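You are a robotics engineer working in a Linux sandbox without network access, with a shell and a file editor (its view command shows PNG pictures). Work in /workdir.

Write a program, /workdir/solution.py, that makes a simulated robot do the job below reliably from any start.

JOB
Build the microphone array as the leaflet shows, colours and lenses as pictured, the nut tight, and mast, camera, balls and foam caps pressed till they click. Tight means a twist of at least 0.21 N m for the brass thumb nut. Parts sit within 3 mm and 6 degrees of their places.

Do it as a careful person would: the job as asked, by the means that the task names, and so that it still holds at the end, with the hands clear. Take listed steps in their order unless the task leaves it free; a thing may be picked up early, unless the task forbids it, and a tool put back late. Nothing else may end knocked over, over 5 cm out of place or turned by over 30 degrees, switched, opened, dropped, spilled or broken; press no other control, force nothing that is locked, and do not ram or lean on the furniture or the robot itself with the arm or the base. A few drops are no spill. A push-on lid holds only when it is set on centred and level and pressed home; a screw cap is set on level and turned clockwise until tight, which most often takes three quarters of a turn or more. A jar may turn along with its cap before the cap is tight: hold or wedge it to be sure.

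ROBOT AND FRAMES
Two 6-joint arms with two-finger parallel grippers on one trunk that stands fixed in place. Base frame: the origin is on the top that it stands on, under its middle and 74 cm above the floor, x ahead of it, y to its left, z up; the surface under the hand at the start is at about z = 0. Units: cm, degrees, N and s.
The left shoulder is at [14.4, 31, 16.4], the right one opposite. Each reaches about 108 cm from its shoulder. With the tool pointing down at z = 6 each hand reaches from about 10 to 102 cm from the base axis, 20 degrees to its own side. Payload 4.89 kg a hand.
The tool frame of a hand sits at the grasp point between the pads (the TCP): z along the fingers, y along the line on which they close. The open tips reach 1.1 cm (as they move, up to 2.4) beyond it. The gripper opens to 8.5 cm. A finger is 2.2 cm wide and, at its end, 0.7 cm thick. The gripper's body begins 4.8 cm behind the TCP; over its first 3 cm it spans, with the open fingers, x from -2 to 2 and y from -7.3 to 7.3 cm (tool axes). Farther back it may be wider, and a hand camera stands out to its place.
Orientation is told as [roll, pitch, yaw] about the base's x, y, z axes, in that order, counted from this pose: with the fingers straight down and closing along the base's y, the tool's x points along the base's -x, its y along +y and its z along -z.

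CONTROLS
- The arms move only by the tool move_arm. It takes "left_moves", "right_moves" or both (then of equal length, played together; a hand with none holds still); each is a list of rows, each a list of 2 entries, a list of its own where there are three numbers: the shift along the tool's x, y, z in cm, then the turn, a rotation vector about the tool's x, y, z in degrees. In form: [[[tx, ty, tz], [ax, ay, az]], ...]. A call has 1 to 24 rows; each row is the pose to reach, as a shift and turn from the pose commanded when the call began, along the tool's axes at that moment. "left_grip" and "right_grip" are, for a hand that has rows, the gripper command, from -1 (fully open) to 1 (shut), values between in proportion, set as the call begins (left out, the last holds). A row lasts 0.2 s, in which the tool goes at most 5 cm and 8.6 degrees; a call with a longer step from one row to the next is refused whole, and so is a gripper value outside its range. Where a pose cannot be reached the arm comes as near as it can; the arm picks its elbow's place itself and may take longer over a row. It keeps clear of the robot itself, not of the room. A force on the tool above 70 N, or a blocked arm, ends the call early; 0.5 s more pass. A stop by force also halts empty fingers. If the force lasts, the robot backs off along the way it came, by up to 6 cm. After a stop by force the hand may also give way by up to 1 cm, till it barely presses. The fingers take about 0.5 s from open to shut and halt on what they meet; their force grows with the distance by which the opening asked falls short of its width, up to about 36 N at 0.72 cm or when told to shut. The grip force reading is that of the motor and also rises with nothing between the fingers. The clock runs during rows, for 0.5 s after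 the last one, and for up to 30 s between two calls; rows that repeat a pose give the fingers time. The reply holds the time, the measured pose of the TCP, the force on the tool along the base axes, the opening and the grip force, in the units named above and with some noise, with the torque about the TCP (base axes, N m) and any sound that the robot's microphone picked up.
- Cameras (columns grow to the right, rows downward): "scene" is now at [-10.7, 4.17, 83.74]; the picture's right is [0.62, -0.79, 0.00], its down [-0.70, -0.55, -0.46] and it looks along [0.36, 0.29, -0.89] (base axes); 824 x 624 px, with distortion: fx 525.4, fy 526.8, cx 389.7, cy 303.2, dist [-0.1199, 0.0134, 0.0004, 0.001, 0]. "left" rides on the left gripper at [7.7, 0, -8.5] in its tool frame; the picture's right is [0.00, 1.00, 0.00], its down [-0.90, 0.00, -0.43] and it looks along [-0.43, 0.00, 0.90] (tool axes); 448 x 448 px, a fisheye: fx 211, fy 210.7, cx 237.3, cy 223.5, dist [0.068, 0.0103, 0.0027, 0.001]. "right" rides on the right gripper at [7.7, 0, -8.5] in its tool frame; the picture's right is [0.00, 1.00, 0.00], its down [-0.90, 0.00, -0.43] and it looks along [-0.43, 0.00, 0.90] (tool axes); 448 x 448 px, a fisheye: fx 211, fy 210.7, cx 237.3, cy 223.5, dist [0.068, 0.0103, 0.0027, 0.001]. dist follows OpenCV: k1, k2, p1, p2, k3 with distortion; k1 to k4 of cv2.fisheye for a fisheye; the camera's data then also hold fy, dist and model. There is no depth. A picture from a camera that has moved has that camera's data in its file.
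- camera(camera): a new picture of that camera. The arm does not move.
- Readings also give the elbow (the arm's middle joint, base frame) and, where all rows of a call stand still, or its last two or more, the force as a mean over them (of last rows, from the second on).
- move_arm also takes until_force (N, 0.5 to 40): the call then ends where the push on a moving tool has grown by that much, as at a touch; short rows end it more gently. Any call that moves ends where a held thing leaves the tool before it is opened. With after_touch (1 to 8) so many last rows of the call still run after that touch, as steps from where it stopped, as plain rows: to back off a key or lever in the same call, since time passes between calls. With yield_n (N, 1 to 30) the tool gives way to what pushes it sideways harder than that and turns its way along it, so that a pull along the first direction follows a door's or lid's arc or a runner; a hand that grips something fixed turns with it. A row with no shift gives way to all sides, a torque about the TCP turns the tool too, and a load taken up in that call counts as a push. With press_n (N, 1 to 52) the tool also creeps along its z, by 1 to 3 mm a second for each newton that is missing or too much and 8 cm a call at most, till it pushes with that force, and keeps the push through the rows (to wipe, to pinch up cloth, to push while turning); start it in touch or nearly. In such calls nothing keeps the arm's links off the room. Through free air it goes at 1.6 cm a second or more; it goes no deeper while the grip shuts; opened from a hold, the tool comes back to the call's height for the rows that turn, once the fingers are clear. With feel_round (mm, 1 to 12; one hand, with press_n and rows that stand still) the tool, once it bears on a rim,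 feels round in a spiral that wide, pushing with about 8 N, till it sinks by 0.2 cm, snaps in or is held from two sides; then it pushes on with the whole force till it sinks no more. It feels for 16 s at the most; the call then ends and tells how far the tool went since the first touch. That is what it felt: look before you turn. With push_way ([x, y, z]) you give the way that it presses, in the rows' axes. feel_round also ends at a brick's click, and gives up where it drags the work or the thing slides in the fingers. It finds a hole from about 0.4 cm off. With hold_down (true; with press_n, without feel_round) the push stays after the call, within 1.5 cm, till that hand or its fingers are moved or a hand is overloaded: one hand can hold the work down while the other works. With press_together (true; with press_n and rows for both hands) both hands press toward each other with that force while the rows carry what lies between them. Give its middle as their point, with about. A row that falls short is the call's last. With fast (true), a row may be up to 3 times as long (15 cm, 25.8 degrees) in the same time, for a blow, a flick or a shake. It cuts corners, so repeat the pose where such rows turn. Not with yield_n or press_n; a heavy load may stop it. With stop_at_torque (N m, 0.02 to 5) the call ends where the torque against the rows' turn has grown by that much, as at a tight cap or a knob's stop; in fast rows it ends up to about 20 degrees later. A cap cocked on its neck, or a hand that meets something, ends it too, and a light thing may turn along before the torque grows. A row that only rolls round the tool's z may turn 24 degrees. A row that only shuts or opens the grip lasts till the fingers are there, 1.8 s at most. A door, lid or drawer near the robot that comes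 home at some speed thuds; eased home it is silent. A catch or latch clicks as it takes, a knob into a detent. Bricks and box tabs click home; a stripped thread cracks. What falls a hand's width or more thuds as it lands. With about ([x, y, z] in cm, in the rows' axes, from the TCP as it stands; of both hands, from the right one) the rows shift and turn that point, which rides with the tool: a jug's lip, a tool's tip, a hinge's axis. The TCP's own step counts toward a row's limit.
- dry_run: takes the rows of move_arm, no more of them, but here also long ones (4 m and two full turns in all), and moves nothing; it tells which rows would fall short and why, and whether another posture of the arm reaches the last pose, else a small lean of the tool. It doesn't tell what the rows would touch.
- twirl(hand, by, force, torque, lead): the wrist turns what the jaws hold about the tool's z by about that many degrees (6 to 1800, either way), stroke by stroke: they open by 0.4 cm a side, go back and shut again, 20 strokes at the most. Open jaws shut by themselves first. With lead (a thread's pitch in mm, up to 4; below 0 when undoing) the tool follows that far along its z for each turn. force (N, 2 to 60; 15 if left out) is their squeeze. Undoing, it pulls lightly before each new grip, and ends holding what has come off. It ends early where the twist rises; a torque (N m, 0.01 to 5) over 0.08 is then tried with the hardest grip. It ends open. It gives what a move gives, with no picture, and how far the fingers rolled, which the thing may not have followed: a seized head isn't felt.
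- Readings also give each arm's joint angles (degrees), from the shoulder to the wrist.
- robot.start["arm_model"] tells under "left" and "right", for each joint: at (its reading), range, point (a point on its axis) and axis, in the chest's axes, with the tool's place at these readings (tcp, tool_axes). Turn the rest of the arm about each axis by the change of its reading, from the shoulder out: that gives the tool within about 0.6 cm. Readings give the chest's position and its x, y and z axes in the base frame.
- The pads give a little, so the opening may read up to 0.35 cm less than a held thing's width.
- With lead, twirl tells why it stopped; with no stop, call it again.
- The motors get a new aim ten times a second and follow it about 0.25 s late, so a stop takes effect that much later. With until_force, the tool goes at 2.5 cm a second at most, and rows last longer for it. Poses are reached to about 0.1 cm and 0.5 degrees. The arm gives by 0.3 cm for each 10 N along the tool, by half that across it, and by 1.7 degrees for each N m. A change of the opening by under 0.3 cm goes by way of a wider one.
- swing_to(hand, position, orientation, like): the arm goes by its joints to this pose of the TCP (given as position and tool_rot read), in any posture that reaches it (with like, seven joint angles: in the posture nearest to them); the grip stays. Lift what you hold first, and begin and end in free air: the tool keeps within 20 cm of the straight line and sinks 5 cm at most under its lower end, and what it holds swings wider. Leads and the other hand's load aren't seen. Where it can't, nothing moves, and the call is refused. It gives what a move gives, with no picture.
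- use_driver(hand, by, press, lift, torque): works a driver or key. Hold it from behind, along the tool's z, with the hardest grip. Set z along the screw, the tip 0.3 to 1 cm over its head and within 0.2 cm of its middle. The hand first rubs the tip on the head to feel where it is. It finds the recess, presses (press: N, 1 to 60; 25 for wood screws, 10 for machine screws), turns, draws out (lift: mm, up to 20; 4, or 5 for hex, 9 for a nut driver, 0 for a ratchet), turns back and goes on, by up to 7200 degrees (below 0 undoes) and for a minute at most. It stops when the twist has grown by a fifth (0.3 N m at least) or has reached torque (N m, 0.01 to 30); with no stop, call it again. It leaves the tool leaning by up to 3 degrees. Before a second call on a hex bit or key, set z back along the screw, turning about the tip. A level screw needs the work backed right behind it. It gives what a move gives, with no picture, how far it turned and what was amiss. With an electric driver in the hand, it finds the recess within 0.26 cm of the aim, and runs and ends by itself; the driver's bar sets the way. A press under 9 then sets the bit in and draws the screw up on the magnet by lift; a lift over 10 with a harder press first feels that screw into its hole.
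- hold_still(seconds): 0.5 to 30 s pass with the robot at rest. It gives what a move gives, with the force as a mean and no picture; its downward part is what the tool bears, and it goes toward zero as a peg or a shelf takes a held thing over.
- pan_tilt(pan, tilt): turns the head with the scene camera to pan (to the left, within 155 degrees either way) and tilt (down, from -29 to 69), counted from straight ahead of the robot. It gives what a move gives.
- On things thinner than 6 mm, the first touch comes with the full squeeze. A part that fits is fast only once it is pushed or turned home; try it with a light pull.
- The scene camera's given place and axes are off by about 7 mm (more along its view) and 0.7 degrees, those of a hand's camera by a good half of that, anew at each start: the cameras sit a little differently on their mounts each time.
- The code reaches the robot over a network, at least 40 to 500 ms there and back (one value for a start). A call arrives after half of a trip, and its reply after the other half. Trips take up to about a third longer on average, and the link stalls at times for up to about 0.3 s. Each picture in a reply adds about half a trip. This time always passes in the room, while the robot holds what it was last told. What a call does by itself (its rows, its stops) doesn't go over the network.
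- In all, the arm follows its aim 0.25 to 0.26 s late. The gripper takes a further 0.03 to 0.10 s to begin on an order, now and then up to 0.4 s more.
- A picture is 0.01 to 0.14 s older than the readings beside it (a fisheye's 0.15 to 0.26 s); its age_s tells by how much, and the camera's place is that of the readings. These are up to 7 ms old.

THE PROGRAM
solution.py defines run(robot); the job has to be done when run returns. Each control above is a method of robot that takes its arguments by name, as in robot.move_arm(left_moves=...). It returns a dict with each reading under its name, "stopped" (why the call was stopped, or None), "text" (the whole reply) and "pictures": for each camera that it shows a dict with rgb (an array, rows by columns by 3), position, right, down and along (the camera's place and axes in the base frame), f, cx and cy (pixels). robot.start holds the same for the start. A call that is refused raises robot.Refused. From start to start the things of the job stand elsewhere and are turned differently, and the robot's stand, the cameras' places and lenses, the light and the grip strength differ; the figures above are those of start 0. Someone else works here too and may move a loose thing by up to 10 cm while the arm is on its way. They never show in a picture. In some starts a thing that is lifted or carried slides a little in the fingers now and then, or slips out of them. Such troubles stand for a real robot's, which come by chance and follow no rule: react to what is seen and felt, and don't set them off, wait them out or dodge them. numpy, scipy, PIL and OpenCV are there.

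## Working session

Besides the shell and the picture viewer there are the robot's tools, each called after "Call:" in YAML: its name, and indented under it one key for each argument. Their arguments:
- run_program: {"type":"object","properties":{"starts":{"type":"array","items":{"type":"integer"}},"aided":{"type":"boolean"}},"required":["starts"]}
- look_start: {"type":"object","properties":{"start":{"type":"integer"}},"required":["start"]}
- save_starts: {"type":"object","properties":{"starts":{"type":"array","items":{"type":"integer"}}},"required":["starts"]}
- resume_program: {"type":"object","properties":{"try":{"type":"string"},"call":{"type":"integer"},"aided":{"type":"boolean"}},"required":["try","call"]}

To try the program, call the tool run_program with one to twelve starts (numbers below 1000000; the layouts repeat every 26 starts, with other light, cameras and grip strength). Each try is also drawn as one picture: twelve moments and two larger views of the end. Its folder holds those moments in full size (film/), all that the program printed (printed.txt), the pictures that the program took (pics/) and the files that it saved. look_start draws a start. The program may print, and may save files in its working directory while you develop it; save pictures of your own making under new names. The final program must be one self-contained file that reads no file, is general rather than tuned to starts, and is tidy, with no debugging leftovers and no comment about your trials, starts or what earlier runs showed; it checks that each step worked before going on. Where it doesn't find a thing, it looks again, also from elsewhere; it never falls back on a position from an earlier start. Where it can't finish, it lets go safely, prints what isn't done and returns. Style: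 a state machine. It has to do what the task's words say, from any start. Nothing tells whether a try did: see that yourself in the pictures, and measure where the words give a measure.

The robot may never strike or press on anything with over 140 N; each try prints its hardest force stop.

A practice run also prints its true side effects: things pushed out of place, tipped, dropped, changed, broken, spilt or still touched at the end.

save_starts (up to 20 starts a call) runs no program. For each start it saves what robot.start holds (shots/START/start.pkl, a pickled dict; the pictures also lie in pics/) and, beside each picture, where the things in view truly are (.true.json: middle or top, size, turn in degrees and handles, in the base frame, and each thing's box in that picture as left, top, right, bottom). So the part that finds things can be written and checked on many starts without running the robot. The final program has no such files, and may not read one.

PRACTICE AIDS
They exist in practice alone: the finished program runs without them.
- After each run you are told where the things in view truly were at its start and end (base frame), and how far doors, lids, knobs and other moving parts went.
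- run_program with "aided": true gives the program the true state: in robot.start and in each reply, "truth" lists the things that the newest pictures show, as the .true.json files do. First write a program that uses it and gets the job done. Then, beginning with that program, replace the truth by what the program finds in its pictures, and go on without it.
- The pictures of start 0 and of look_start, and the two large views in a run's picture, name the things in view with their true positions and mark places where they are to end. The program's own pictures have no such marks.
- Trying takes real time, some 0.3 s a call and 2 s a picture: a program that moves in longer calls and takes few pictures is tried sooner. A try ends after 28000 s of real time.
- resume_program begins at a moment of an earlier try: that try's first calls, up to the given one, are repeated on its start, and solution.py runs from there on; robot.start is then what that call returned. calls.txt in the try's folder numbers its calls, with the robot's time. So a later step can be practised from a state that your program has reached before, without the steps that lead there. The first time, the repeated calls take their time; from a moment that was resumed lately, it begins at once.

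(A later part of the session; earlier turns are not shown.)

```bash
cd /workdir && cat src/40_arm.py src/45_plan.py
```

```text
# ---------------------------------------------------------------- the arms

STILL = [[0.0, 0.0, 0.0], [0.0, 0.0, 0.0]]
UPPER_ARM, FOREARM, SIDESTEP, WRIST_BACK, WRIST_UP = 42.5, 39.2, 13.4, 10.0, 24.2
ROWS_PER_CALL = 24


class Trouble(Exception):
    """A step did not work out."""


@dataclasses.dataclass
class Posture:
    """Where an arm's joints are for a pose of its tool; swivel and roll are its first and last angle."""

    swivel: float
    roll: float
    stretch: float
    joints: np.ndarray

    @property
    def possible(self):
        return 18.5 < self.stretch < 81.2 and abs(self.roll) < 171

    @property
    def strain(self):
        """Zero in the middle of the arm's range, one at its ends."""
        return float(max(ramp(self.stretch, 27, 18.5), ramp(self.stretch, 76, 81.2), ramp(abs(self.roll), 140, 171)))

    def links(self):
        """Blocks round the links from the shoulder to the hand."""
        blocks = []
        for first, last in zip(self.joints, self.joints[1:]):
            axes = Rotation.align_vectors([last - first], [UP])[0].as_matrix()
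            blocks.append(Block(Pose((first + last) / 2, axes), (0, 0, np.linalg.norm(last - first) / 2 + 4), 6.0))
        return blocks

    def balls(self):
        """Middles of balls that fill the links from the shoulder to the wrist."""
        return np.concatenate([np.linspace(a, b, 6) for a, b in zip(self.joints[1:], self.joints[2:-1])])


class Arm:
    """One arm: moves counted from its measured pose, the gripper and the hand camera."""

    def __init__(self, robot, side, readings):
        self.robot, self.side, self.readings = robot, side, readings
        self.sign = 1 if side == "right" else -1
        self.shoulder = np.add(readings["arm_model"][side]["point"][0], readings["chest position"])
        self.pillar = [column(self.shoulder, 7.5, 3.0), column(self.shoulder, 6.3, 22.5)]
        self.mounting = np.zeros(6)
        self.sounds = []

    def reading(self, name):
        return self.readings[f"{self.side}_{name}"]

    @property
    def pose(self):
        angles = Rotation.from_euler("xyz", self.reading("tool_rot"), degrees=True)
        return Pose(self.reading("position"), angles.as_matrix() @ DOWN)

    @property
    def opening(self):
        return self.reading("grip_width")

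    @property
    def force(self):
        return np.array(self.reading("contact_force"), float)

    def posture(self, tool):
        top = tool.apply([0, 0, -WRIST_UP])
        radius = max(np.linalg.norm((top - self.shoulder)[:2]), SIDESTEP)
        swivel = bearing(top - self.shoulder) - self.sign * np.degrees(np.arcsin(SIDESTEP / radius))
        sideways = heading(swivel + 90)
        outward = unit(np.cross(tool.R[:, 2], sideways))
        back = top - WRIST_BACK * outward
        across = self.sign * SIDESTEP * sideways
        way = back - across - self.shoulder
        stretch = np.linalg.norm(way)
        along = np.clip((UPPER_ARM**2 - FOREARM**2 + stretch**2) / (2 * stretch), -UPPER_ARM, UPPER_ARM)
        elbow = self.shoulder + (along * way + np.sqrt(UPPER_ARM**2 - along**2) * np.cross(way, sideways)) / stretch
        roll = np.degrees(np.arctan2(outward @ tool.R[:, 1], -outward @ tool.R[:, 0]))
        joints = [self.shoulder, self.shoulder + across, elbow + across, elbow, back - across, back, top, tool.p]
        return Posture(swivel, roll, stretch, np.array(joints))

    def sweep(self, start, goal, radius=None, pace=4.2):
        """Poses from start to goal, a row apart, round the arm's own axis and within the range of its last joint.

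        With a radius, the middle of the way keeps that distance from the axis.
        """
        first, last = self.posture(start), self.posture(goal)
        spin = (last.swivel - first.swivel) - (last.roll - first.roll)
        rest = Pose(axes=start.R).gap(Pose(axes=turn([0, 0, -spin]) @ goal.R))[3:]
        ends = np.array([pose.p - self.shoulder for pose in (start, goal)])
        shares = np.linspace(0, 1, 61)
        radii, angles, heights = np.linspace(*np.c_[np.hypot(*ends.T[:2]), bearing(ends.T), ends[:, 2]], len(shares)).T
        if radius:
            radii += (radius - radii) * np.minimum(np.minimum(shares, 1 - shares) / 0.17, 1)
        places = self.shoulder + np.c_[radii * np.cos(np.radians(angles)), radii * np.sin(np.radians(angles)), heights]
        turning = (abs(spin) + np.linalg.norm(rest)) * shares[1] / min(7.5, 2.5 * pace)
        rows = np.r_[0, np.cumsum(np.maximum(np.linalg.norm(np.diff(places, axis=0), axis=1) / pace, turning))]
        count = max(1, int(np.ceil(rows[-1])))
        return [
            Pose([np.interp(s, shares, axis) for axis in places.T], turn([0, 0, s * spin]) @ turn(s * rest) @ start.R)
            for s in np.interp(np.r_[0.5, np.arange(1.5, count), count] / count * rows[-1], rows, shares)
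        ]

    def call(self, control, **arguments):
        reply = getattr(self.robot, control)(**arguments)
        self.readings.update(reply)
        self.sounds += [line for line in reply["text"].splitlines() if line.startswith("heard")]
        return reply

    def play(self, rows, opening=None, **options):
        """Run rows; whether the call ended early at the touch or twist that the options ask for."""
        options[f"{self.side}_moves"] = rows
        if opening is not None:
            options[f"{self.side}_grip"] = float(np.clip(1 - 2 * opening / FULL_OPENING, -1, 1))
        reply = self.call("move_arm", **options)
        expected = len(options) > 1 + (opening is not None) and "left the tool" not in (reply["stopped"] or "")
        if "out of reach" in reply["text"] or (reply["stopped"] and not expected):
            raise Trouble(f"the {self.side} arm stopped short: {reply['stopped'] or 'out of reach'}")
        return bool(reply["stopped"])

    def row(self, goal):
        return np.reshape(Pose().gap(self.pose.inverse() * goal), (2, 3)).tolist()

    def can_follow(self, path, onward=()):
        """Whether the robot finds that every pose of a path, and those beyond it, are in reach and clear of itself."""
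        rows, twist = [], np.zeros(3)
        picks = np.unique(np.linspace(0, len(path) - 1, ROWS_PER_CALL - len(onward)).round().astype(int))
        for pose in [*(path[index] for index in picks), *onward]:
            shift, short = np.array(self.row(pose))
            twist = min((short, short - 360 * unit(short)), key=lambda way: np.linalg.norm(way - twist))
            rows.append([shift.tolist(), twist.tolist()])
        try:
            return "every row" in self.robot.dry_run(**{f"{self.side}_moves": rows})["text"]
        except self.robot.Refused:
            return False

    def can_reach(self, poses):
        """Whether the robot finds that it can come down from above to the first of some poses and go on to the others."""
        first, last = (pose.shifted(max(0, 22 - pose.p[2]) * UP) for pose in (self.pose, poses[0]))
        return self.can_follow([first, *self.sweep(first, last, 32)], poses)

    def follow(self, path, opening=None):
        for piece in np.array_split(np.array(path, object), -(-len(path) // (ROWS_PER_CALL - 3))):
            self.play([self.row(pose) for pose in piece], opening)

    def line(self, goal, step):
        """Rows along the straight way to a pose, gently begun and ended."""
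        shift, twist = np.array(self.row(goal))
        count = int(np.ceil(max(np.linalg.norm(shift) / step, np.linalg.norm(twist) / 8.0, 1e-6)))
        shares = np.arange(1, count + 1) / count
        if count > 2:
            shares = np.r_[0.5, np.arange(1.5, count), count] / count
        return [[(shift * share).tolist(), (twist * share).tolist()] for share in shares]

    def go(self, goal, step=2.0, **options):
        """Move straight to a pose; whether a touch that the options ask for came first."""
        for _ in range(12):
            rows = self.line(goal, step)
            touched = self.play(rows[:ROWS_PER_CALL], **options)
            if touched or len(rows) <= ROWS_PER_CALL:
                return touched
        raise Trouble(f"the {self.side} arm makes no headway")

    def rise(self, height, step=2.0):
        self.go(self.pose.shifted(height * UP), step)

    def align(self, goal, slack=0.06):
        """Take out what is left between the measured pose and the goal."""
        for _ in range(3):
            gap = self.pose.gap(goal)
            if np.linalg.norm(gap[:3]) < slack and np.linalg.norm(gap[3:]) < 0.8:
                break
            self.go(goal, 1.0)

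    def press(self, force, **options):
        """Push straight down with a force, whichever way the tool leans."""
        self.play([STILL] * 6, press_n=force, push_way=(-self.pose.R[2]).tolist(), **options)

    def set_opening(self, opening):
        self.play([STILL], opening)

    def rest(self, seconds=0.6):
        self.call("hold_still", seconds=seconds)

    def look(self):
        self.rest()
        picture = self.call("camera", camera=self.side)["pictures"][self.side]
        return View(picture, self.mounting, self.pose, self.opening)


# ---------------------------------------------------------------- planning grips and ways

HAND_BALLS = np.array(
    [(0, y, -6.8, 2.0) for y in (-2.5, 0, 2.5)]
    + [(0, 0, -11.5, 4.0), (0, 0, -14.5, 4.0), (0, 0, -18, 4.4), (0, 0, -21.5, 4.8), (5, 0, -11.5, 2.5), (8.3, 0, -9.7, 2.8)]
)
LINK_RADIUS, RUN_IN, MOST_LEAN = 5.8, 2.5, 62
LEANS = (0, 10, -10, 20, -20, 30, -30, 45, -45, 60)
HEAD_PILLAR = [column((0, 0), 5.0, 4.0), column((0, 0), 4.0, 80.0)]
WALL = Block(Pose([83, 20, 60]), (10, 120, 60))


@functools.cache
def hand_balls(opening):
    """Middles and radii of balls that outline a hand, in its tool frame."""
    skins = [
        around(block[:4] * [share, 1, 1], 0.8) for block in finger_blocks(opening) for share in (-1, -0.33, 0.33, 1)
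    ]
    points = np.concatenate(skins)
    return np.r_[points, HAND_BALLS[:, :3]], np.r_[np.zeros(len(points)), HAND_BALLS[:, 3]]


def paced(corners, pace):
    """Poses a row apart along the straight lines between corners."""
    path = []
    for first, last in zip(corners, corners[1:]):
        gap = first.gap(last)
        count = int(max(np.linalg.norm(gap[:3]) / pace, np.linalg.norm(gap[3:]) / min(7.5, 2.5 * pace))) + 1
        path += [first.nudged(gap * (row + 1) / count) for row in range(count)]
    return path


class Surroundings:
    """Everything that one arm has to keep clear of while the other arm stands at a pose."""

    def __init__(self, arm, things, other, other_pose):
        blocks = [WALL, *things, *other.pillar, *other.posture(other_pose).links()]
        blocks.append(Block(other_pose * Pose([2, 0, -6]), (9, 7.5, 8.5)))
        self.arm, self.for_links, self.for_hand = arm, Room(blocks), Room(blocks + arm.pillar + HEAD_PILLAR)
        self.for_load = Room(blocks + HEAD_PILLAR + [column(a.shoulder, 9.7, 22.5) for a in (arm, other)])

    def gaps(self, tool, opening, load=None):
        """Distances to all blocks, with load as points in the tool frame; negative if the pose is out of the question."""
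        posture = self.arm.posture(tool)
        points, radii = hand_balls(round(opening, 1))
        points = tool.apply(points)
        if not posture.possible or (points[:, 2] - radii * 1.15).min() < 0.08:
            return np.array([-1.0])
        gaps = [self.for_hand.gaps(points, radii), self.for_links.gaps(posture.balls(), LINK_RADIUS)]
        if load is not None:
            gaps.append(self.for_load.gaps(tool.apply(load)))
        return np.concatenate(gaps)

    def crowding(self, tool, opening, back=UP):
        """What it costs to come down to a pose, in the end against the way back: infinite if something is in the way."""
        cost = 1.5 * self.arm.posture(tool).strain
        for shift, weight in ((0 * back, 2), (1.5 * back, 0.5), (RUN_IN * back + 1.5 * UP, 0.5)):
            gaps = self.gaps(tool.shifted(shift), opening)
            if gaps.min() < 0.08:
                return np.inf
            cost += weight * np.exp(-gaps / 0.45).sum()
        return cost

    def way_up(self, height, opening, load):
        """Poses that rise by a height and edge away from whatever is near."""
        path = [self.arm.pose]
        for _ in range(int(height / 0.4)):
            onward = [path[-1].shifted(step) for step in (0.4 * UP, *circle(0.4, 0.4))]
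            path.append(min(onward, key=lambda pose: np.exp(-np.minimum(self.gaps(pose, opening, load), 2.5) * 2).sum()))
        return path[1:]

    def route(self, goal, opening, load=None, pace=4.2, margin=1.8):
        """The lowest clear way to a pose, as legs: up, across and down. None if there is none."""
        arm, start = self.arm, self.arm.pose

        def clear(poses, least):
            return all(self.gaps(pose, opening, load).min() > least for pose in poses[1::2] + poses[::2])

        @functools.cache
        def upright_leg(end, height):
            top = end.shifted(max(0, height - end.p[2]) * UP)
            poses = arm.sweep(end, top, pace=pace) if top.p[2] > end.p[2] + 0.1 else []
            least = min(margin, self.gaps(end, opening, load).min()) - 0.15
            return top, poses, clear(poses, least)

        heights = np.arange(min(start.p[2], goal.p[2]), 44, 2.5).tolist() or [0]
        bearings = [bearing(pose.p - arm.shoulder) for pose in (start, goal)]
        radii = (None, 34, 29, 25, 42, 52) if abs(bearings[0] - bearings[1]) > 12 else (None,)
        for height, radius in sorted(itertools.product(heights, radii), key=lambda way: way[0] + 3 * bool(way[1])):
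            (first, up, up_clear), (last, down, down_clear) = upright_leg(start, height), upright_leg(goal, height)
            if up_clear and down_clear:
                across = arm.sweep(first, last, radius, pace)
                if clear(across, margin):
                    return [leg for leg in (up, across, down and arm.sweep(last, goal, pace=pace)) if leg]
        return self.winding_route(goal, opening, load, pace)

    def winding_route(self, goal, opening, load, pace, cell=2.5):
        """A way that winds between obstacles, searched among the places of a lattice. None if there is none."""
        start = self.arm.pose
        axes = [start.R] + [pose.R for pose in self.arm.sweep(start, goal)]
        turning = Slerp(np.linspace(0, 1, len(axes)), Rotation.from_matrix(axes))
        ends = np.array([start.p, goal.p])
        end_gaps = np.array([self.gaps(end, opening, load).min() for end in (start, goal)])
        queue, steps = [(0.0, 0, 0.0, (0, 0, 0), [])], list(itertools.product((-1, 0, 1), repeat=3))
        seen = set()
        while queue and len(seen) < 2500 and end_gaps[1] > 0:
            _, _, cost, node, way = heapq.heappop(queue)
            if node in seen:
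                continue
            seen.add(node)
            place = start.p + cell * np.array(node)
            apart = np.linalg.norm(ends - place, axis=1)
            pose = Pose(place, turning(apart[0] / (apart.sum() + 1e-6)).as_matrix())
            gap = self.gaps(pose, opening, load).min()
            if gap < min(0.9, *(end_gaps - 0.15 + 0.1 * apart)):
                continue
            if apart[1] < cell:
                return [paced(way + [pose, goal], pace)]
            for step in steps:
                onward = tuple(np.add(node, step))
                total = cost + cell * np.linalg.norm(step) * (1 + 6 * np.exp(-gap))
                left = np.linalg.norm(start.p + cell * np.array(onward) - goal.p)
                if onward not in seen:
                    heapq.heappush(queue, (total + 2.0 * left, len(seen), total, onward, way + [pose]))
        return None


@dataclasses.dataclass(eq=False)
class Grip:
    """A way to take a part: the tool's pose, the width between the pads and the opening on the way down.

    A part in a makeshift grip can only be set down elsewhere, not fitted.
    """

    tool: Pose
    width: float
    opening: float
    makeshift: bool
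    cost: float

    @property
    def way_in(self):
        """The last piece of the way, which runs along the fingers."""
        return [self.tool * Pose([0, 0, -RUN_IN]), self.tool]


def closings(part):
    """Lines on which the fingers may close on a part: a point, the tool's yaw and the width."""
    kind, pose, middle = part.kind, part.pose, part.kind.pinch * UP
    if kind.name == "base":
        lines = [(middle + 2.45 * heading(bearing(at)), bearing(at), kind.width) for at, _ in POSTS]
    elif kind.name == "camera":
        lines = [(middle, 0, kind.width), (middle, 90, CAMERA_DEPTH)]
    else:
        lines = [(middle, angle, kind.width) for angle in range(0, 180, 90 if kind.period or part.lying else 15)]
    if kind.name == "cross":
        lines += [(middle + 6.2 * heading(bearing(at)), bearing(at) + 90, CROSS_ARM) for at in RINGS.values()]
    for point, angle, width in lines:
        way = pose.R @ heading(angle)
        if abs(way[2]) < 0.25:
            for side in (-90, 90):
                yield pose.apply(point), bearing(way) + side, width


def pinches(part, leans):
    """Poses of the tool with a part between the pads and the tips off the table, with the width and a price.

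    A fallen part is pinched so that the hand can lean the other way and stand it up, or a flipped one on its side.
    """
    kind = part.kind
    bites = [(0, kind.depth)] + [(aside, 0.3) for aside in (-0.7, 0, 0.7) if not part.upright]
    for (point, yaw, width), lean, (aside, depth) in itertools.product(closings(part), leans, bites):
        tool = pointing_down(point, yaw, lean)
        tips = tool.apply([aside, 0, depth])
        tips[2] = max(tips[2], 0.15 + 1.1 * abs(tool.R[2, 0]))
        aside, _, depth = (tips - point) @ tool.R
        tool.p = tips - tip_reach(width) * tool.R[:, 2]
        slant = 180 - (part.pose.inverse() * tool).tilt - 90 * (part.pose.tilt > 135)
        price = max(abs(lean), slant) / 12 + 2.0 * (width != kind.width)
        if not part.upright:
            price += 0.5 * abs(aside) + 2 * max(0, 0.6 - depth)
        if slant < (17 if kind.name == "cross" else MOST_LEAN) and abs(aside) < 0.9 and depth > 0.2 * (not part.upright):
            yield tool, width, price


def grips(part, surroundings, leans):
    """The grips on a part for which there is room, best first."""
    arm, own, found = surroundings.arm, Room(part.blocks), []
    for tool, width, price in pinches(part, leans):
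        if not arm.posture(tool).possible:
            continue
        price += abs(arm.posture(tool).roll - arm.posture(arm.pose).roll) / 600
        makeshift = not part.upright or (part.kind.name == "cross" and width == CROSS_ARM)
        choices = []
        for spare, risk in ((1.5, 0.0), (0.8, 0.5)):
            opening = min(FULL_OPENING, width + spare)
            points, radii = hand_balls(round(opening, 1))
            if own.gaps(tool.apply(points), radii).min() > 0.08:
                cost = surroundings.crowding(tool, opening, -tool.R[:, 2]) + price + risk
                choices.append(Grip(tool, width, opening, makeshift, cost))
        found += sorted(choices, key=lambda grip: grip.cost)[:1]
    return sorted((grip for grip in found if np.isfinite(grip.cost)), key=lambda grip: grip.cost)


def placings(seats, hold, opening, surroundings, facing, most_lean):
    """The seats at which the hand has room with a part in it, best first, each with its cost.

    The hand's camera had best be on the side of the point facing.
    """
    found = []
    for seat in seats:
        tool = seat * hold.inverse()
        if 180 - tool.tilt < most_lean and surroundings.arm.posture(tool).possible:
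            swing = abs(surroundings.arm.posture(tool).roll - surroundings.arm.posture(surroundings.arm.pose).roll)
            cost = surroundings.crowding(tool, opening) + swing / 400
            if facing is not None and np.linalg.norm((facing - seat.p)[:2]) > 3:
                cost -= 0.8 * min(0.7, unit((facing - seat.p)[:2]) @ tool.R[:2, 0])
            found.append((cost, seat))
    return sorted((placing for placing in found if np.isfinite(placing[0])), key=lambda placing: placing[0])
```

```bash
cd /workdir && cat src/10_vision.py
```

```text
# ---------------------------------------------------------------- poses

DOWN = np.diag([-1.0, 1.0, -1.0])
UP = np.array([0.0, 0.0, 1.0])


def turn(vector):
    """Rotation matrix of a rotation vector in degrees."""
    return Rotation.from_rotvec(vector, degrees=True).as_matrix()


def wrap(angle, period=360.0):
    return (angle + period / 2) % period - period / 2


def heading(angle):
    return np.array([np.cos(np.radians(angle)), np.sin(np.radians(angle)), 0.0])


def bearing(vector):
    return np.degrees(np.arctan2(vector[1], vector[0]))


def ramp(value, low, high):
    return np.clip((value - low) / (high - low), 0, 1)


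def unit(vectors):
    return vectors / (np.linalg.norm(vectors, axis=-1, keepdims=True) + 1e-12)


class Pose:
    """A place in cm and a rotation matrix; a * b chains two poses."""

    def __init__(self, place=(0, 0, 0), axes=None):
        self.p = np.array(place, float)
        self.R = np.eye(3) if axes is None else np.array(axes, float)

    def __mul__(self, other):
        return Pose(self.p + self.R @ other.p, self.R @ other.R)

    def inverse(self):
        return Pose(-self.R.T @ self.p, self.R.T)

    def apply(self, points):
        return np.asarray(points, float) @ self.R.T + self.p

    def shifted(self, shift):
        return Pose(self.p + shift, self.R)

    def nudged(self, change):
        """Shifted by change[:3] and turned about its own place by change[3:], in outer axes."""
        return Pose(self.p + change[:3], turn(change[3:]) @ self.R)

    def gap(self, other):
        """The change that nudges this pose onto the other."""
        return np.r_[other.p - self.p, Rotation.from_matrix(other.R @ self.R.T).as_rotvec(degrees=True)]

    @property
    def yaw(self):
        return np.degrees(np.arctan2(-self.R[0, 1], self.R[1, 1]))

    @property
    def tilt(self):
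        return np.degrees(np.arccos(np.clip(self.R[2, 2], -1, 1)))


def standing(place, yaw=0.0):
    """Pose of an upright thing."""
    return Pose(place, turn([0, 0, yaw]))


def pointing_down(place, yaw=0.0, lean=0.0):
    """Pose of a tool with its fingers down; a positive lean, about the closing line, raises the camera's side."""
    return Pose(place, turn([0, 0, yaw]) @ turn([0, lean, 0]) @ DOWN)


def circle(radius, height, count=8, at=(0, 0)):
    return np.array([radius * heading(angle) + [*at, height] for angle in np.arange(count) * 360 / count])


def lattice(xs, ys, zs):
    return np.array(list(itertools.product(xs, ys, zs)), float)


def around(corners, step):
    """Points at most a step apart along a closed polygon."""
    sides = zip(corners, np.roll(corners, -1, axis=0))
    return np.concatenate([np.linspace(a, b, 1 + int(np.linalg.norm(b - a) / step), endpoint=False) for a, b in sides])


# ---------------------------------------------------------------- solids


@dataclasses.dataclass
class Block:
    """Room that something takes up: a box, widened by a radius across its z axis."""

    pose: Pose
    half: tuple
    radius: float = 0.0

    def placed(self, pose):
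        return Block(pose * self.pose, self.half, self.radius)


class Box:
    """A box between two heights, turned about the vertical."""

    def __init__(self, length, width, low, high, at=(0, 0), yaw=0.0):
        self.pose = standing((at[0], at[1], (low + high) / 2), yaw)
        self.half = np.array([length, width, high - low]) / 2
        self.blocks = [Block(self.pose, self.half)]

    def holds(self, points, margin=0.0):
        return (np.abs((points - self.pose.p) @ self.pose.R) < self.half + margin).all(-1)

    def creases(self, spacing):
        points, tangents = [], []
        for axis in range(3):
            count = max(2, int(round(2 * self.half[axis] / spacing)))
            for signs in itertools.product((-1, 1), repeat=2):
                line = np.tile(np.insert(np.array(signs, float), axis, 0), (count, 1))
                line[:, axis] = (np.arange(count) + 0.5) / count * 1.8 - 0.9
                points.append(self.pose.apply(line * self.half))
                tangents.append(np.tile(self.pose.R[:, axis], (count, 1)))
        return np.concatenate(points), np.concatenate(tangents)

    def limbs(self, eye, spacing):
        return np.zeros((0, 3)), np.zeros((0, 3))


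class RoundedBox(Box):
    """An unturned box whose edges are rounded, so that only its outline shows."""

    def __init__(self, length, width, low, high, rounding):
        super().__init__(length, width, low, high)
        self.rounding, self.core = rounding, self.half - rounding

    def holds(self, points, margin=0.0):
        beyond = np.maximum(np.abs(points - self.pose.p) - self.core, 0)
        return np.linalg.norm(beyond, axis=-1) < self.rounding + margin

    def creases(self, spacing):
        return np.zeros((0, 3)), np.zeros((0, 3))

    def limbs(self, eye, spacing):
        points, tangents = super().creases(spacing)
        spine = np.clip(points - self.pose.p, -self.core, self.core)
        outward = np.sign(spine) * (1 - np.abs(tangents))
        normals = unit(np.cross(tangents, eye - points))
        normals *= np.sign((normals * outward).sum(1, keepdims=True))
        grazed = (normals * outward > -0.05).all(1)
        return (self.pose.p + spine + self.rounding * normals)[grazed], tangents[grazed]


class Lathe:
    """A solid of revolution from its (radius, height) corners, lowest first."""

    def __init__(self, corners, at=(0, 0)):
        self.radii, heights = np.array(corners, float).T
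        self.heights = heights + 1e-4 * np.arange(len(heights))
        self.middle = np.array([at[0], at[1], 0.0])
        self.blocks = [
            Block(Pose([*at, (low + high) / 2]), (0, 0, (high - low) / 2), max(first, second))
            for (first, low), (second, high) in zip(corners, corners[1:])
            if high > low
        ]

    def holds(self, points, margin=0.0):
        x, y, z = np.moveaxis(points - self.middle, -1, 0)
        within = (z > self.heights[0] - margin) & (z < self.heights[-1] + margin)
        return within & (np.hypot(x, y) < np.interp(z, self.heights, self.radii) + margin)

    def creases(self, spacing):
        points, tangents = [], []
        for radius, height in zip(self.radii, self.heights):
            count = max(10, int(round(2 * np.pi * radius / spacing)))
            angle = (np.arange(count) + 0.5) * 2 * np.pi / count
            points.append(np.c_[radius * np.cos(angle), radius * np.sin(angle), np.full(count, height)])
            tangents.append(np.c_[-np.sin(angle), np.cos(angle), np.zeros(count)])
        return np.concatenate(points) + self.middle, np.concatenate(tangents)

    def limbs(self, eye, spacing):
        x, y, z = eye - self.middle
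        points, tangents = [np.zeros((0, 3))], [np.zeros((0, 3))]
        for r0, r1, h0, h1 in zip(self.radii, self.radii[1:], self.heights, self.heights[1:]):
            if h1 - h0 < 0.05:
                continue
            cosine = (r0 + (r1 - r0) / (h1 - h0) * (z - h0)) / (np.hypot(x, y) + 1e-9)
            if abs(cosine) >= 1:
                continue
            count = max(1, int(round((h1 - h0) / spacing)))
            for angle in np.arctan2(y, x) + np.array([-1, 1]) * np.arccos(cosine):
                low, high = (np.array([r * np.cos(angle), r * np.sin(angle), h]) for r, h in ((r0, h0), (r1, h1)))
                points.append(low + np.outer((np.arange(count) + 0.5) / count, high - low))
                tangents.append(np.tile(unit(high - low), (count, 1)))
        return np.concatenate(points) + self.middle, np.concatenate(tangents)


class Sphere:
    def __init__(self, radius, height):
        self.radius, self.middle = radius, np.array([0.0, 0.0, height])
        self.blocks = [Block(Pose(self.middle), (0, 0, radius), radius)]

    def holds(self, points, margin=0.0):
        return np.linalg.norm(points - self.middle, axis=-1) < self.radius + margin

    def creases(self, spacing):
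        return np.zeros((0, 3)), np.zeros((0, 3))

    def limbs(self, eye, spacing):
        way = eye - self.middle
        sine = self.radius / np.linalg.norm(way)
        first = unit(np.cross(way, [0.3, 0.5, 0.1]))
        second = np.cross(unit(way), first)
        angle = np.arange(0, 2 * np.pi, spacing / self.radius)[:, None]
        ring = np.cos(angle) * first + np.sin(angle) * second
        points = self.middle + self.radius * (sine * unit(way) + np.sqrt(1 - sine**2) * ring)
        return points, np.cross(unit(way), ring)


def rod(diameter, low, high, at=(0, 0)):
    return Lathe([(diameter / 2, low), (diameter / 2, high)], at)


class Shape:
    """Solids less holes, with the edges that an eye can see of them."""

    def __init__(self, solids, holes=(), spacing=0.2):
        self.solids, self.holes, self.spacing = solids, holes, spacing
        self.blocks = [block for solid in solids for block in solid.blocks]
        lines = [piece.creases(spacing) for piece in (*solids, *holes)]
        points, tangents = (np.concatenate(part) for part in zip(*lines))
        outlines = [solid.limbs(eye, spacing)[0] for solid in solids for eye in 50 * np.eye(3)]
        self.hull = np.concatenate([points, *outlines])
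        self.reach = np.linalg.norm(np.ptp(self.hull, axis=0))
        self.middle = (self.hull.min(0) + self.hull.max(0)) / 2
        first = unit(np.cross(tangents, [0.13, 0.29, 0.95]))
        second = np.cross(tangents, first)
        angle = np.linspace(0, 2 * np.pi, 24, endpoint=False)[:, None, None]
        filled = self.holds(points + 0.04 * (np.cos(angle) * first + np.sin(angle) * second)).mean(0)
        self.sharp = (filled > 0.1) & (filled < 0.9) & (np.abs(filled - 0.5) > 0.03)
        self.points, self.tangents = points, tangents

    def holds(self, points, margin=0.0):
        inside = np.zeros(points.shape[:-1], bool)
        for solid in self.solids:
            inside |= solid.holds(points, margin)
        for hole in self.holes:
            inside &= ~hole.holds(points, -margin + 1e-3)
        return inside

    def hides(self, points, eye, margin=-0.02):
        """Whether the shape lies between each point and the eye."""
        steps = np.geomspace(0.06, self.reach, 36)[:, None, None]
        return self.holds(points + steps * unit(eye - points), margin).any(0)

    def edges(self, eye):
        lines = [(self.points[self.sharp], self.tangents[self.sharp])]
        lines += [solid.limbs(eye, self.spacing) for solid in self.solids]
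        points, tangents = (np.concatenate(part) for part in zip(*lines))
        seen = ~self.hides(points, eye) & (np.abs((tangents * unit(eye - points)).sum(1)) < 0.97)
        return points[seen], tangents[seen]


# ---------------------------------------------------------------- the gripper and its camera

FULL_OPENING = 8.5
LENS = np.array([7.7, 0.0, -8.5])


def tip_reach(opening):
    """How far the fingertips stand beyond the TCP."""
    return np.sqrt(5.75**2 - (opening / 2 - 0.56) ** 2) - 3.3


def finger_blocks(opening):
    """Corners of convex blocks that enclose the fingers and their links, in the tool frame."""
    inner, tip = opening / 2, tip_reach(opening)
    blocks = []
    for side in (-1, 1):
        for half, outline in (
            (1.1, [(inner, tip), (inner + 0.7, tip), (inner + 1.3, tip - 3.3), (inner, tip - 3.8)]),
            (1.4, [(inner, tip - 3.6), (inner + 1.3, tip - 3.2), (inner + 3.2, tip - 4.8), (inner + 3.2, tip - 5.6)]),
            (2.0, [(inner, tip - 4.2), (inner + 1.3, tip - 4.2), (0.6, -8.0), (2.0, -8.0)]),
            (1.4, [(inner + 2.0, tip - 5.0), (inner + 3.2, tip - 5.0), (7.0, -8.8), (5.0, -8.8)]),
        ):
            blocks.append(np.array([(x, side * y, z) for x in (-half, half) for y, z in outline]))
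    return blocks


class View:
    """A picture of a hand camera, with the camera's pose corrected by its measured mounting."""

    def __init__(self, picture, mounting, tool, opening):
        axes = np.stack([picture["right"], picture["down"], picture["along"]], 1)
        self.told = Pose(picture["position"], Rotation.from_matrix(axes).as_matrix())
        self.tool, self.opening = tool, opening
        self.focal = np.array([picture["f"], picture["fy"]])
        self.centre = np.array([picture["cx"], picture["cy"]])
        self.bend = np.r_[1.0, picture["dist"]][::-1]
        self.rgb = cv2.GaussianBlur(np.asarray(picture["rgb"], np.uint8), (0, 0), 0.7)
        self.remount(mounting)

    def remount(self, mounting):
        self.camera = self.told * Pose().nudged(mounting)
        self.eye = self.camera.p
        self.__dict__.pop("clear", None)

    def project(self, points):
        local = (np.asarray(points, float) - self.eye) @ self.camera.R
        off_axis = np.hypot(local[..., 0], local[..., 1]) + 1e-9
        angle = np.arctan2(off_axis, local[..., 2])
        scale = angle * np.polyval(self.bend, angle**2) / off_axis
        return local[..., :2] * scale[..., None] * self.focal + self.centre

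    def rays(self, pixels):
        offset = (np.asarray(pixels, float) - self.centre) / self.focal
        bent = np.linalg.norm(offset, axis=-1, keepdims=True) + 1e-9
        angles = np.linspace(0, 1.6, 400)
        angle = np.interp(bent, angles * np.polyval(self.bend, angles**2), angles)
        return np.concatenate([offset / bent * np.sin(angle), np.cos(angle)], -1) @ self.camera.R.T

    def on_plane(self, pixels, height=0.0):
        rays = self.rays(pixels)
        return self.eye + rays * (height - self.eye[2]) / np.minimum(rays[..., 2:], -1e-3)

    @staticmethod
    def sample(image, pixels):
        """Values of an image of bytes, from zero to one, at a two-dimensional array of pixels; zero outside of it."""
        return cv2.remap(image, pixels.astype(np.float32), None, cv2.INTER_LINEAR) / np.float32(255)

    def clear(self):
        """White where the picture shows the room, black on the gripper and outside the lens."""
        mask = np.zeros(self.rgb.shape[:2], np.uint8)
        cv2.circle(mask, tuple(int(c) for c in self.centre), int(1.12 * self.focal[0]), 255, -1)
        mask[int(self.project(self.tool.apply([2.0, 0, -5.2]))[1]) :] = 0
        for block in finger_blocks(self.opening):
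            between = (block[:, None] + block[None]).reshape(-1, 3) / 2
            outline = cv2.convexHull(self.project(self.tool.apply(between)).round().astype(np.int32))
            cv2.fillConvexPoly(mask, outline, 0)
        return cv2.erode(mask, np.ones((5, 5), np.uint8), borderValue=0)

    def tones(self):
        """Images of how much each pixel looks like the table or like one of the parts' colours.

        Colours are counted from the table's own, which takes out the camera's cast and exposure.
        """
        logs = np.log(self.rgb + np.float32(6))
        light = logs.mean(-1)
        warm, green = logs[..., 0] - logs[..., 2], logs[..., 1] - (logs[..., 0] + logs[..., 2]) / 2
        usable = self.clear > 0
        table = usable & (warm > 0.25) & (warm < 1.1) & (light > np.percentile(light[usable], 95) - 0.7)
        if table.sum() < 500:
            table = usable
        light, warm, green = (x - np.median(x[table]) for x in (light, warm, green))
        grey = ramp(np.maximum(np.abs(warm + 0.52) / 0.25, np.abs(green + 0.09) / 0.11), 1.2, 0.8)
        tones = {
            "wood": ramp(np.maximum(np.abs(warm - 0.03) / 0.27, np.abs(green) / 0.12), 1.2, 0.8) * ramp(light, -0.9, -0.7),
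            "grey": grey,
            "pale": grey * ramp(light, -0.45, -0.2),
            "dark": grey * ramp(light, -0.2, -0.4),
            "black": grey * ramp(light, -0.7, -0.9),
            "unlit": ramp(light, -0.83, -0.93),
            "red": ramp(green, -0.14, -0.22) * ramp(warm, -0.15, 0.05),
            "yellow": ramp(green, 0.09, 0.16) * ramp(warm, 0.12, 0.28),
            "green": ramp(green, 0.08, 0.2) * ramp(warm, 0.0, -0.15),
            "blue": ramp(warm, -0.68, -0.85),
        }
        return {name: (255 * tone).astype(np.uint8) for name, tone in tones.items()}

    def tone_at(self, tone, points):
        return self.sample(self.tones[tone], self.project(points)[None])[0]

    def sees(self, points):
        return self.sample(self.clear, self.project(points)[None])[0] > 0.9


# ---------------------------------------------------------------- fitting shapes to pictures

SLIDE, SLIDE_TURN, ANY_WAY = (0, 1), (0, 1, 5), (0, 1, 2, 3, 4, 5)
PROBE_STEP = 0.5


class Probes:
    """Contrast across a shape's edges in one view, and how each edge moves with the shape."""

    def __init__(self, view, shape, pose, span, screens=()):
        points, tangents = shape.edges(pose.inverse().apply(view.eye))
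        points, tangents = pose.apply(points), tangents @ pose.R.T
        seen = view.sees(points) if len(points) else np.zeros(0, bool)
        for screen, place in screens:
            seen &= ~screen.hides(place.inverse().apply(points), place.inverse().apply(view.eye), 0.08)
        self.points, tangents = points[seen], tangents[seen]
        self.offsets = np.arange(-span, span + 0.01, PROBE_STEP)
        self.pixels = view.project(self.points)
        along = unit(view.project(self.points + 0.01 * tangents) - self.pixels)
        self.normals = along[:, ::-1] * [1, -1]
        moved = view.project(self.points + 0.01 * np.eye(3)[:, None]) - self.pixels
        by_shift = (moved * self.normals).sum(-1).T / 0.01
        self.rates = np.c_[by_shift, np.radians(np.cross(self.points - pose.p, by_shift))]
        self.contrast = np.zeros((0, len(self.offsets)))
        if len(self.points):
            stations = np.arange(-span - PROBE_STEP, span + PROBE_STEP + 0.01, PROBE_STEP)
            line = self.pixels[:, None] + stations[:, None] * self.normals[:, None]
            colour = np.sqrt(sum(view.sample(view.rgb, line + s * along[:, None]) for s in (-1, 0, 1)) * 85 + 60)
            self.contrast = np.linalg.norm(colour[:, 2:] - colour[:, :-2], axis=-1) / (2 * PROBE_STEP)
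            self.contrast *= view.sample(view.clear, line[:, 1:-1]) > 0.5

    def peaks(self):
        """Offset in pixels and strength of the edge nearest to each probe's middle."""
        level = self.contrast
        crest = (level[:, 1:-1] >= level[:, :-2]) & (level[:, 1:-1] > level[:, 2:])
        merit = crest * level[:, 1:-1] * np.exp(-((self.offsets[1:-1] / self.offsets[-1] * 1.5) ** 2))
        rows, best = np.arange(len(level)), merit.argmax(1) + 1
        before, top, after = (level[rows, best + step] for step in (-1, 0, 1))
        fine = np.clip(0.5 * (after - before) / np.maximum(2 * top - before - after, 1e-6), -0.5, 0.5)
        return self.offsets[best] + fine * PROBE_STEP, top * (merit.max(1) > 0)


@dataclasses.dataclass
class Fit:
    pose: Pose
    support: float
    count: int


def fit_shape(views, shape, pose, free, search=0.6, swing=0.0, screens=(), basis=None):
    """Move a shape until its edges lie on those in the views.

    free lists the shifts (0 to 2) and turns (3 to 5) that may change, counted along basis.
    The first search covers that many cm and degrees. support is the share of edges that were met.
    """
    ways = np.kron(np.eye(2), np.eye(3) if basis is None else basis)[:, list(free)]
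    if search:
        nearest = min(np.linalg.norm(view.eye - pose.p) for view in views)
        span = np.ceil(min(30, 240 * (1.5 * search + np.radians(swing) * shape.reach / 2) / nearest))
        probes = [Probes(view, shape, pose, span, screens) for view in views]
        contrast = np.concatenate([probe.contrast for probe in probes])
        if len(contrast) < 8:
            return Fit(pose, 0.0, 0)
        contrast = ndimage.gaussian_filter1d(np.tanh(contrast / 0.8), 1.0, axis=1)
        rates = np.concatenate([probe.rates for probe in probes]) @ ways
        limits = [search if index < 3 else swing for index in free]
        levels = max(3, min(25, int(6000 ** (1 / max(1, np.count_nonzero(limits))))) | 1)
        grid = np.array(list(itertools.product(*(np.linspace(-1, 1, levels) * l if l else [0] for l in limits))))
        pick = np.arange(0, len(rates), 1 + len(rates) // 500)
        column = np.clip(np.rint((grid @ rates[pick].T + span) / PROBE_STEP), 0, contrast.shape[1] - 1).astype(int)
        pose = pose.nudged(ways @ grid[contrast[pick, column].sum(1).argmax()])
    support, count = 0.0, 0
    for span, scatter in ((3.5, 1.5), (2.5, 0.9), (2.0, 0.7), (2.0, 0.7)):
        probes = [Probes(view, shape, pose, span, screens) for view in views]
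        count = sum(len(probe.points) for probe in probes)
        if count < 8:
            return Fit(pose, 0.0, count)
        offsets, strength = (np.concatenate(part) for part in zip(*(p.peaks() for p in probes if len(p.points))))
        rates = np.concatenate([probe.rates for probe in probes]) @ ways
        stiffness = np.diag([4.0 if index < 3 else 0.02 for index in free])
        change = np.zeros(len(free))
        for _ in range(5):
            miss = offsets - rates @ change
            weight = np.tanh(strength / 0.6) ** 2 / (1 + (miss / scatter) ** 2) ** 2
            change = np.linalg.solve((rates.T * weight) @ rates + stiffness, (rates.T * weight) @ offsets)
        pose = pose.nudged(ways @ change)
        support = float(np.mean((strength > 0.15) & (np.abs(miss) < 1.0)))
    return Fit(pose, support, count)
```

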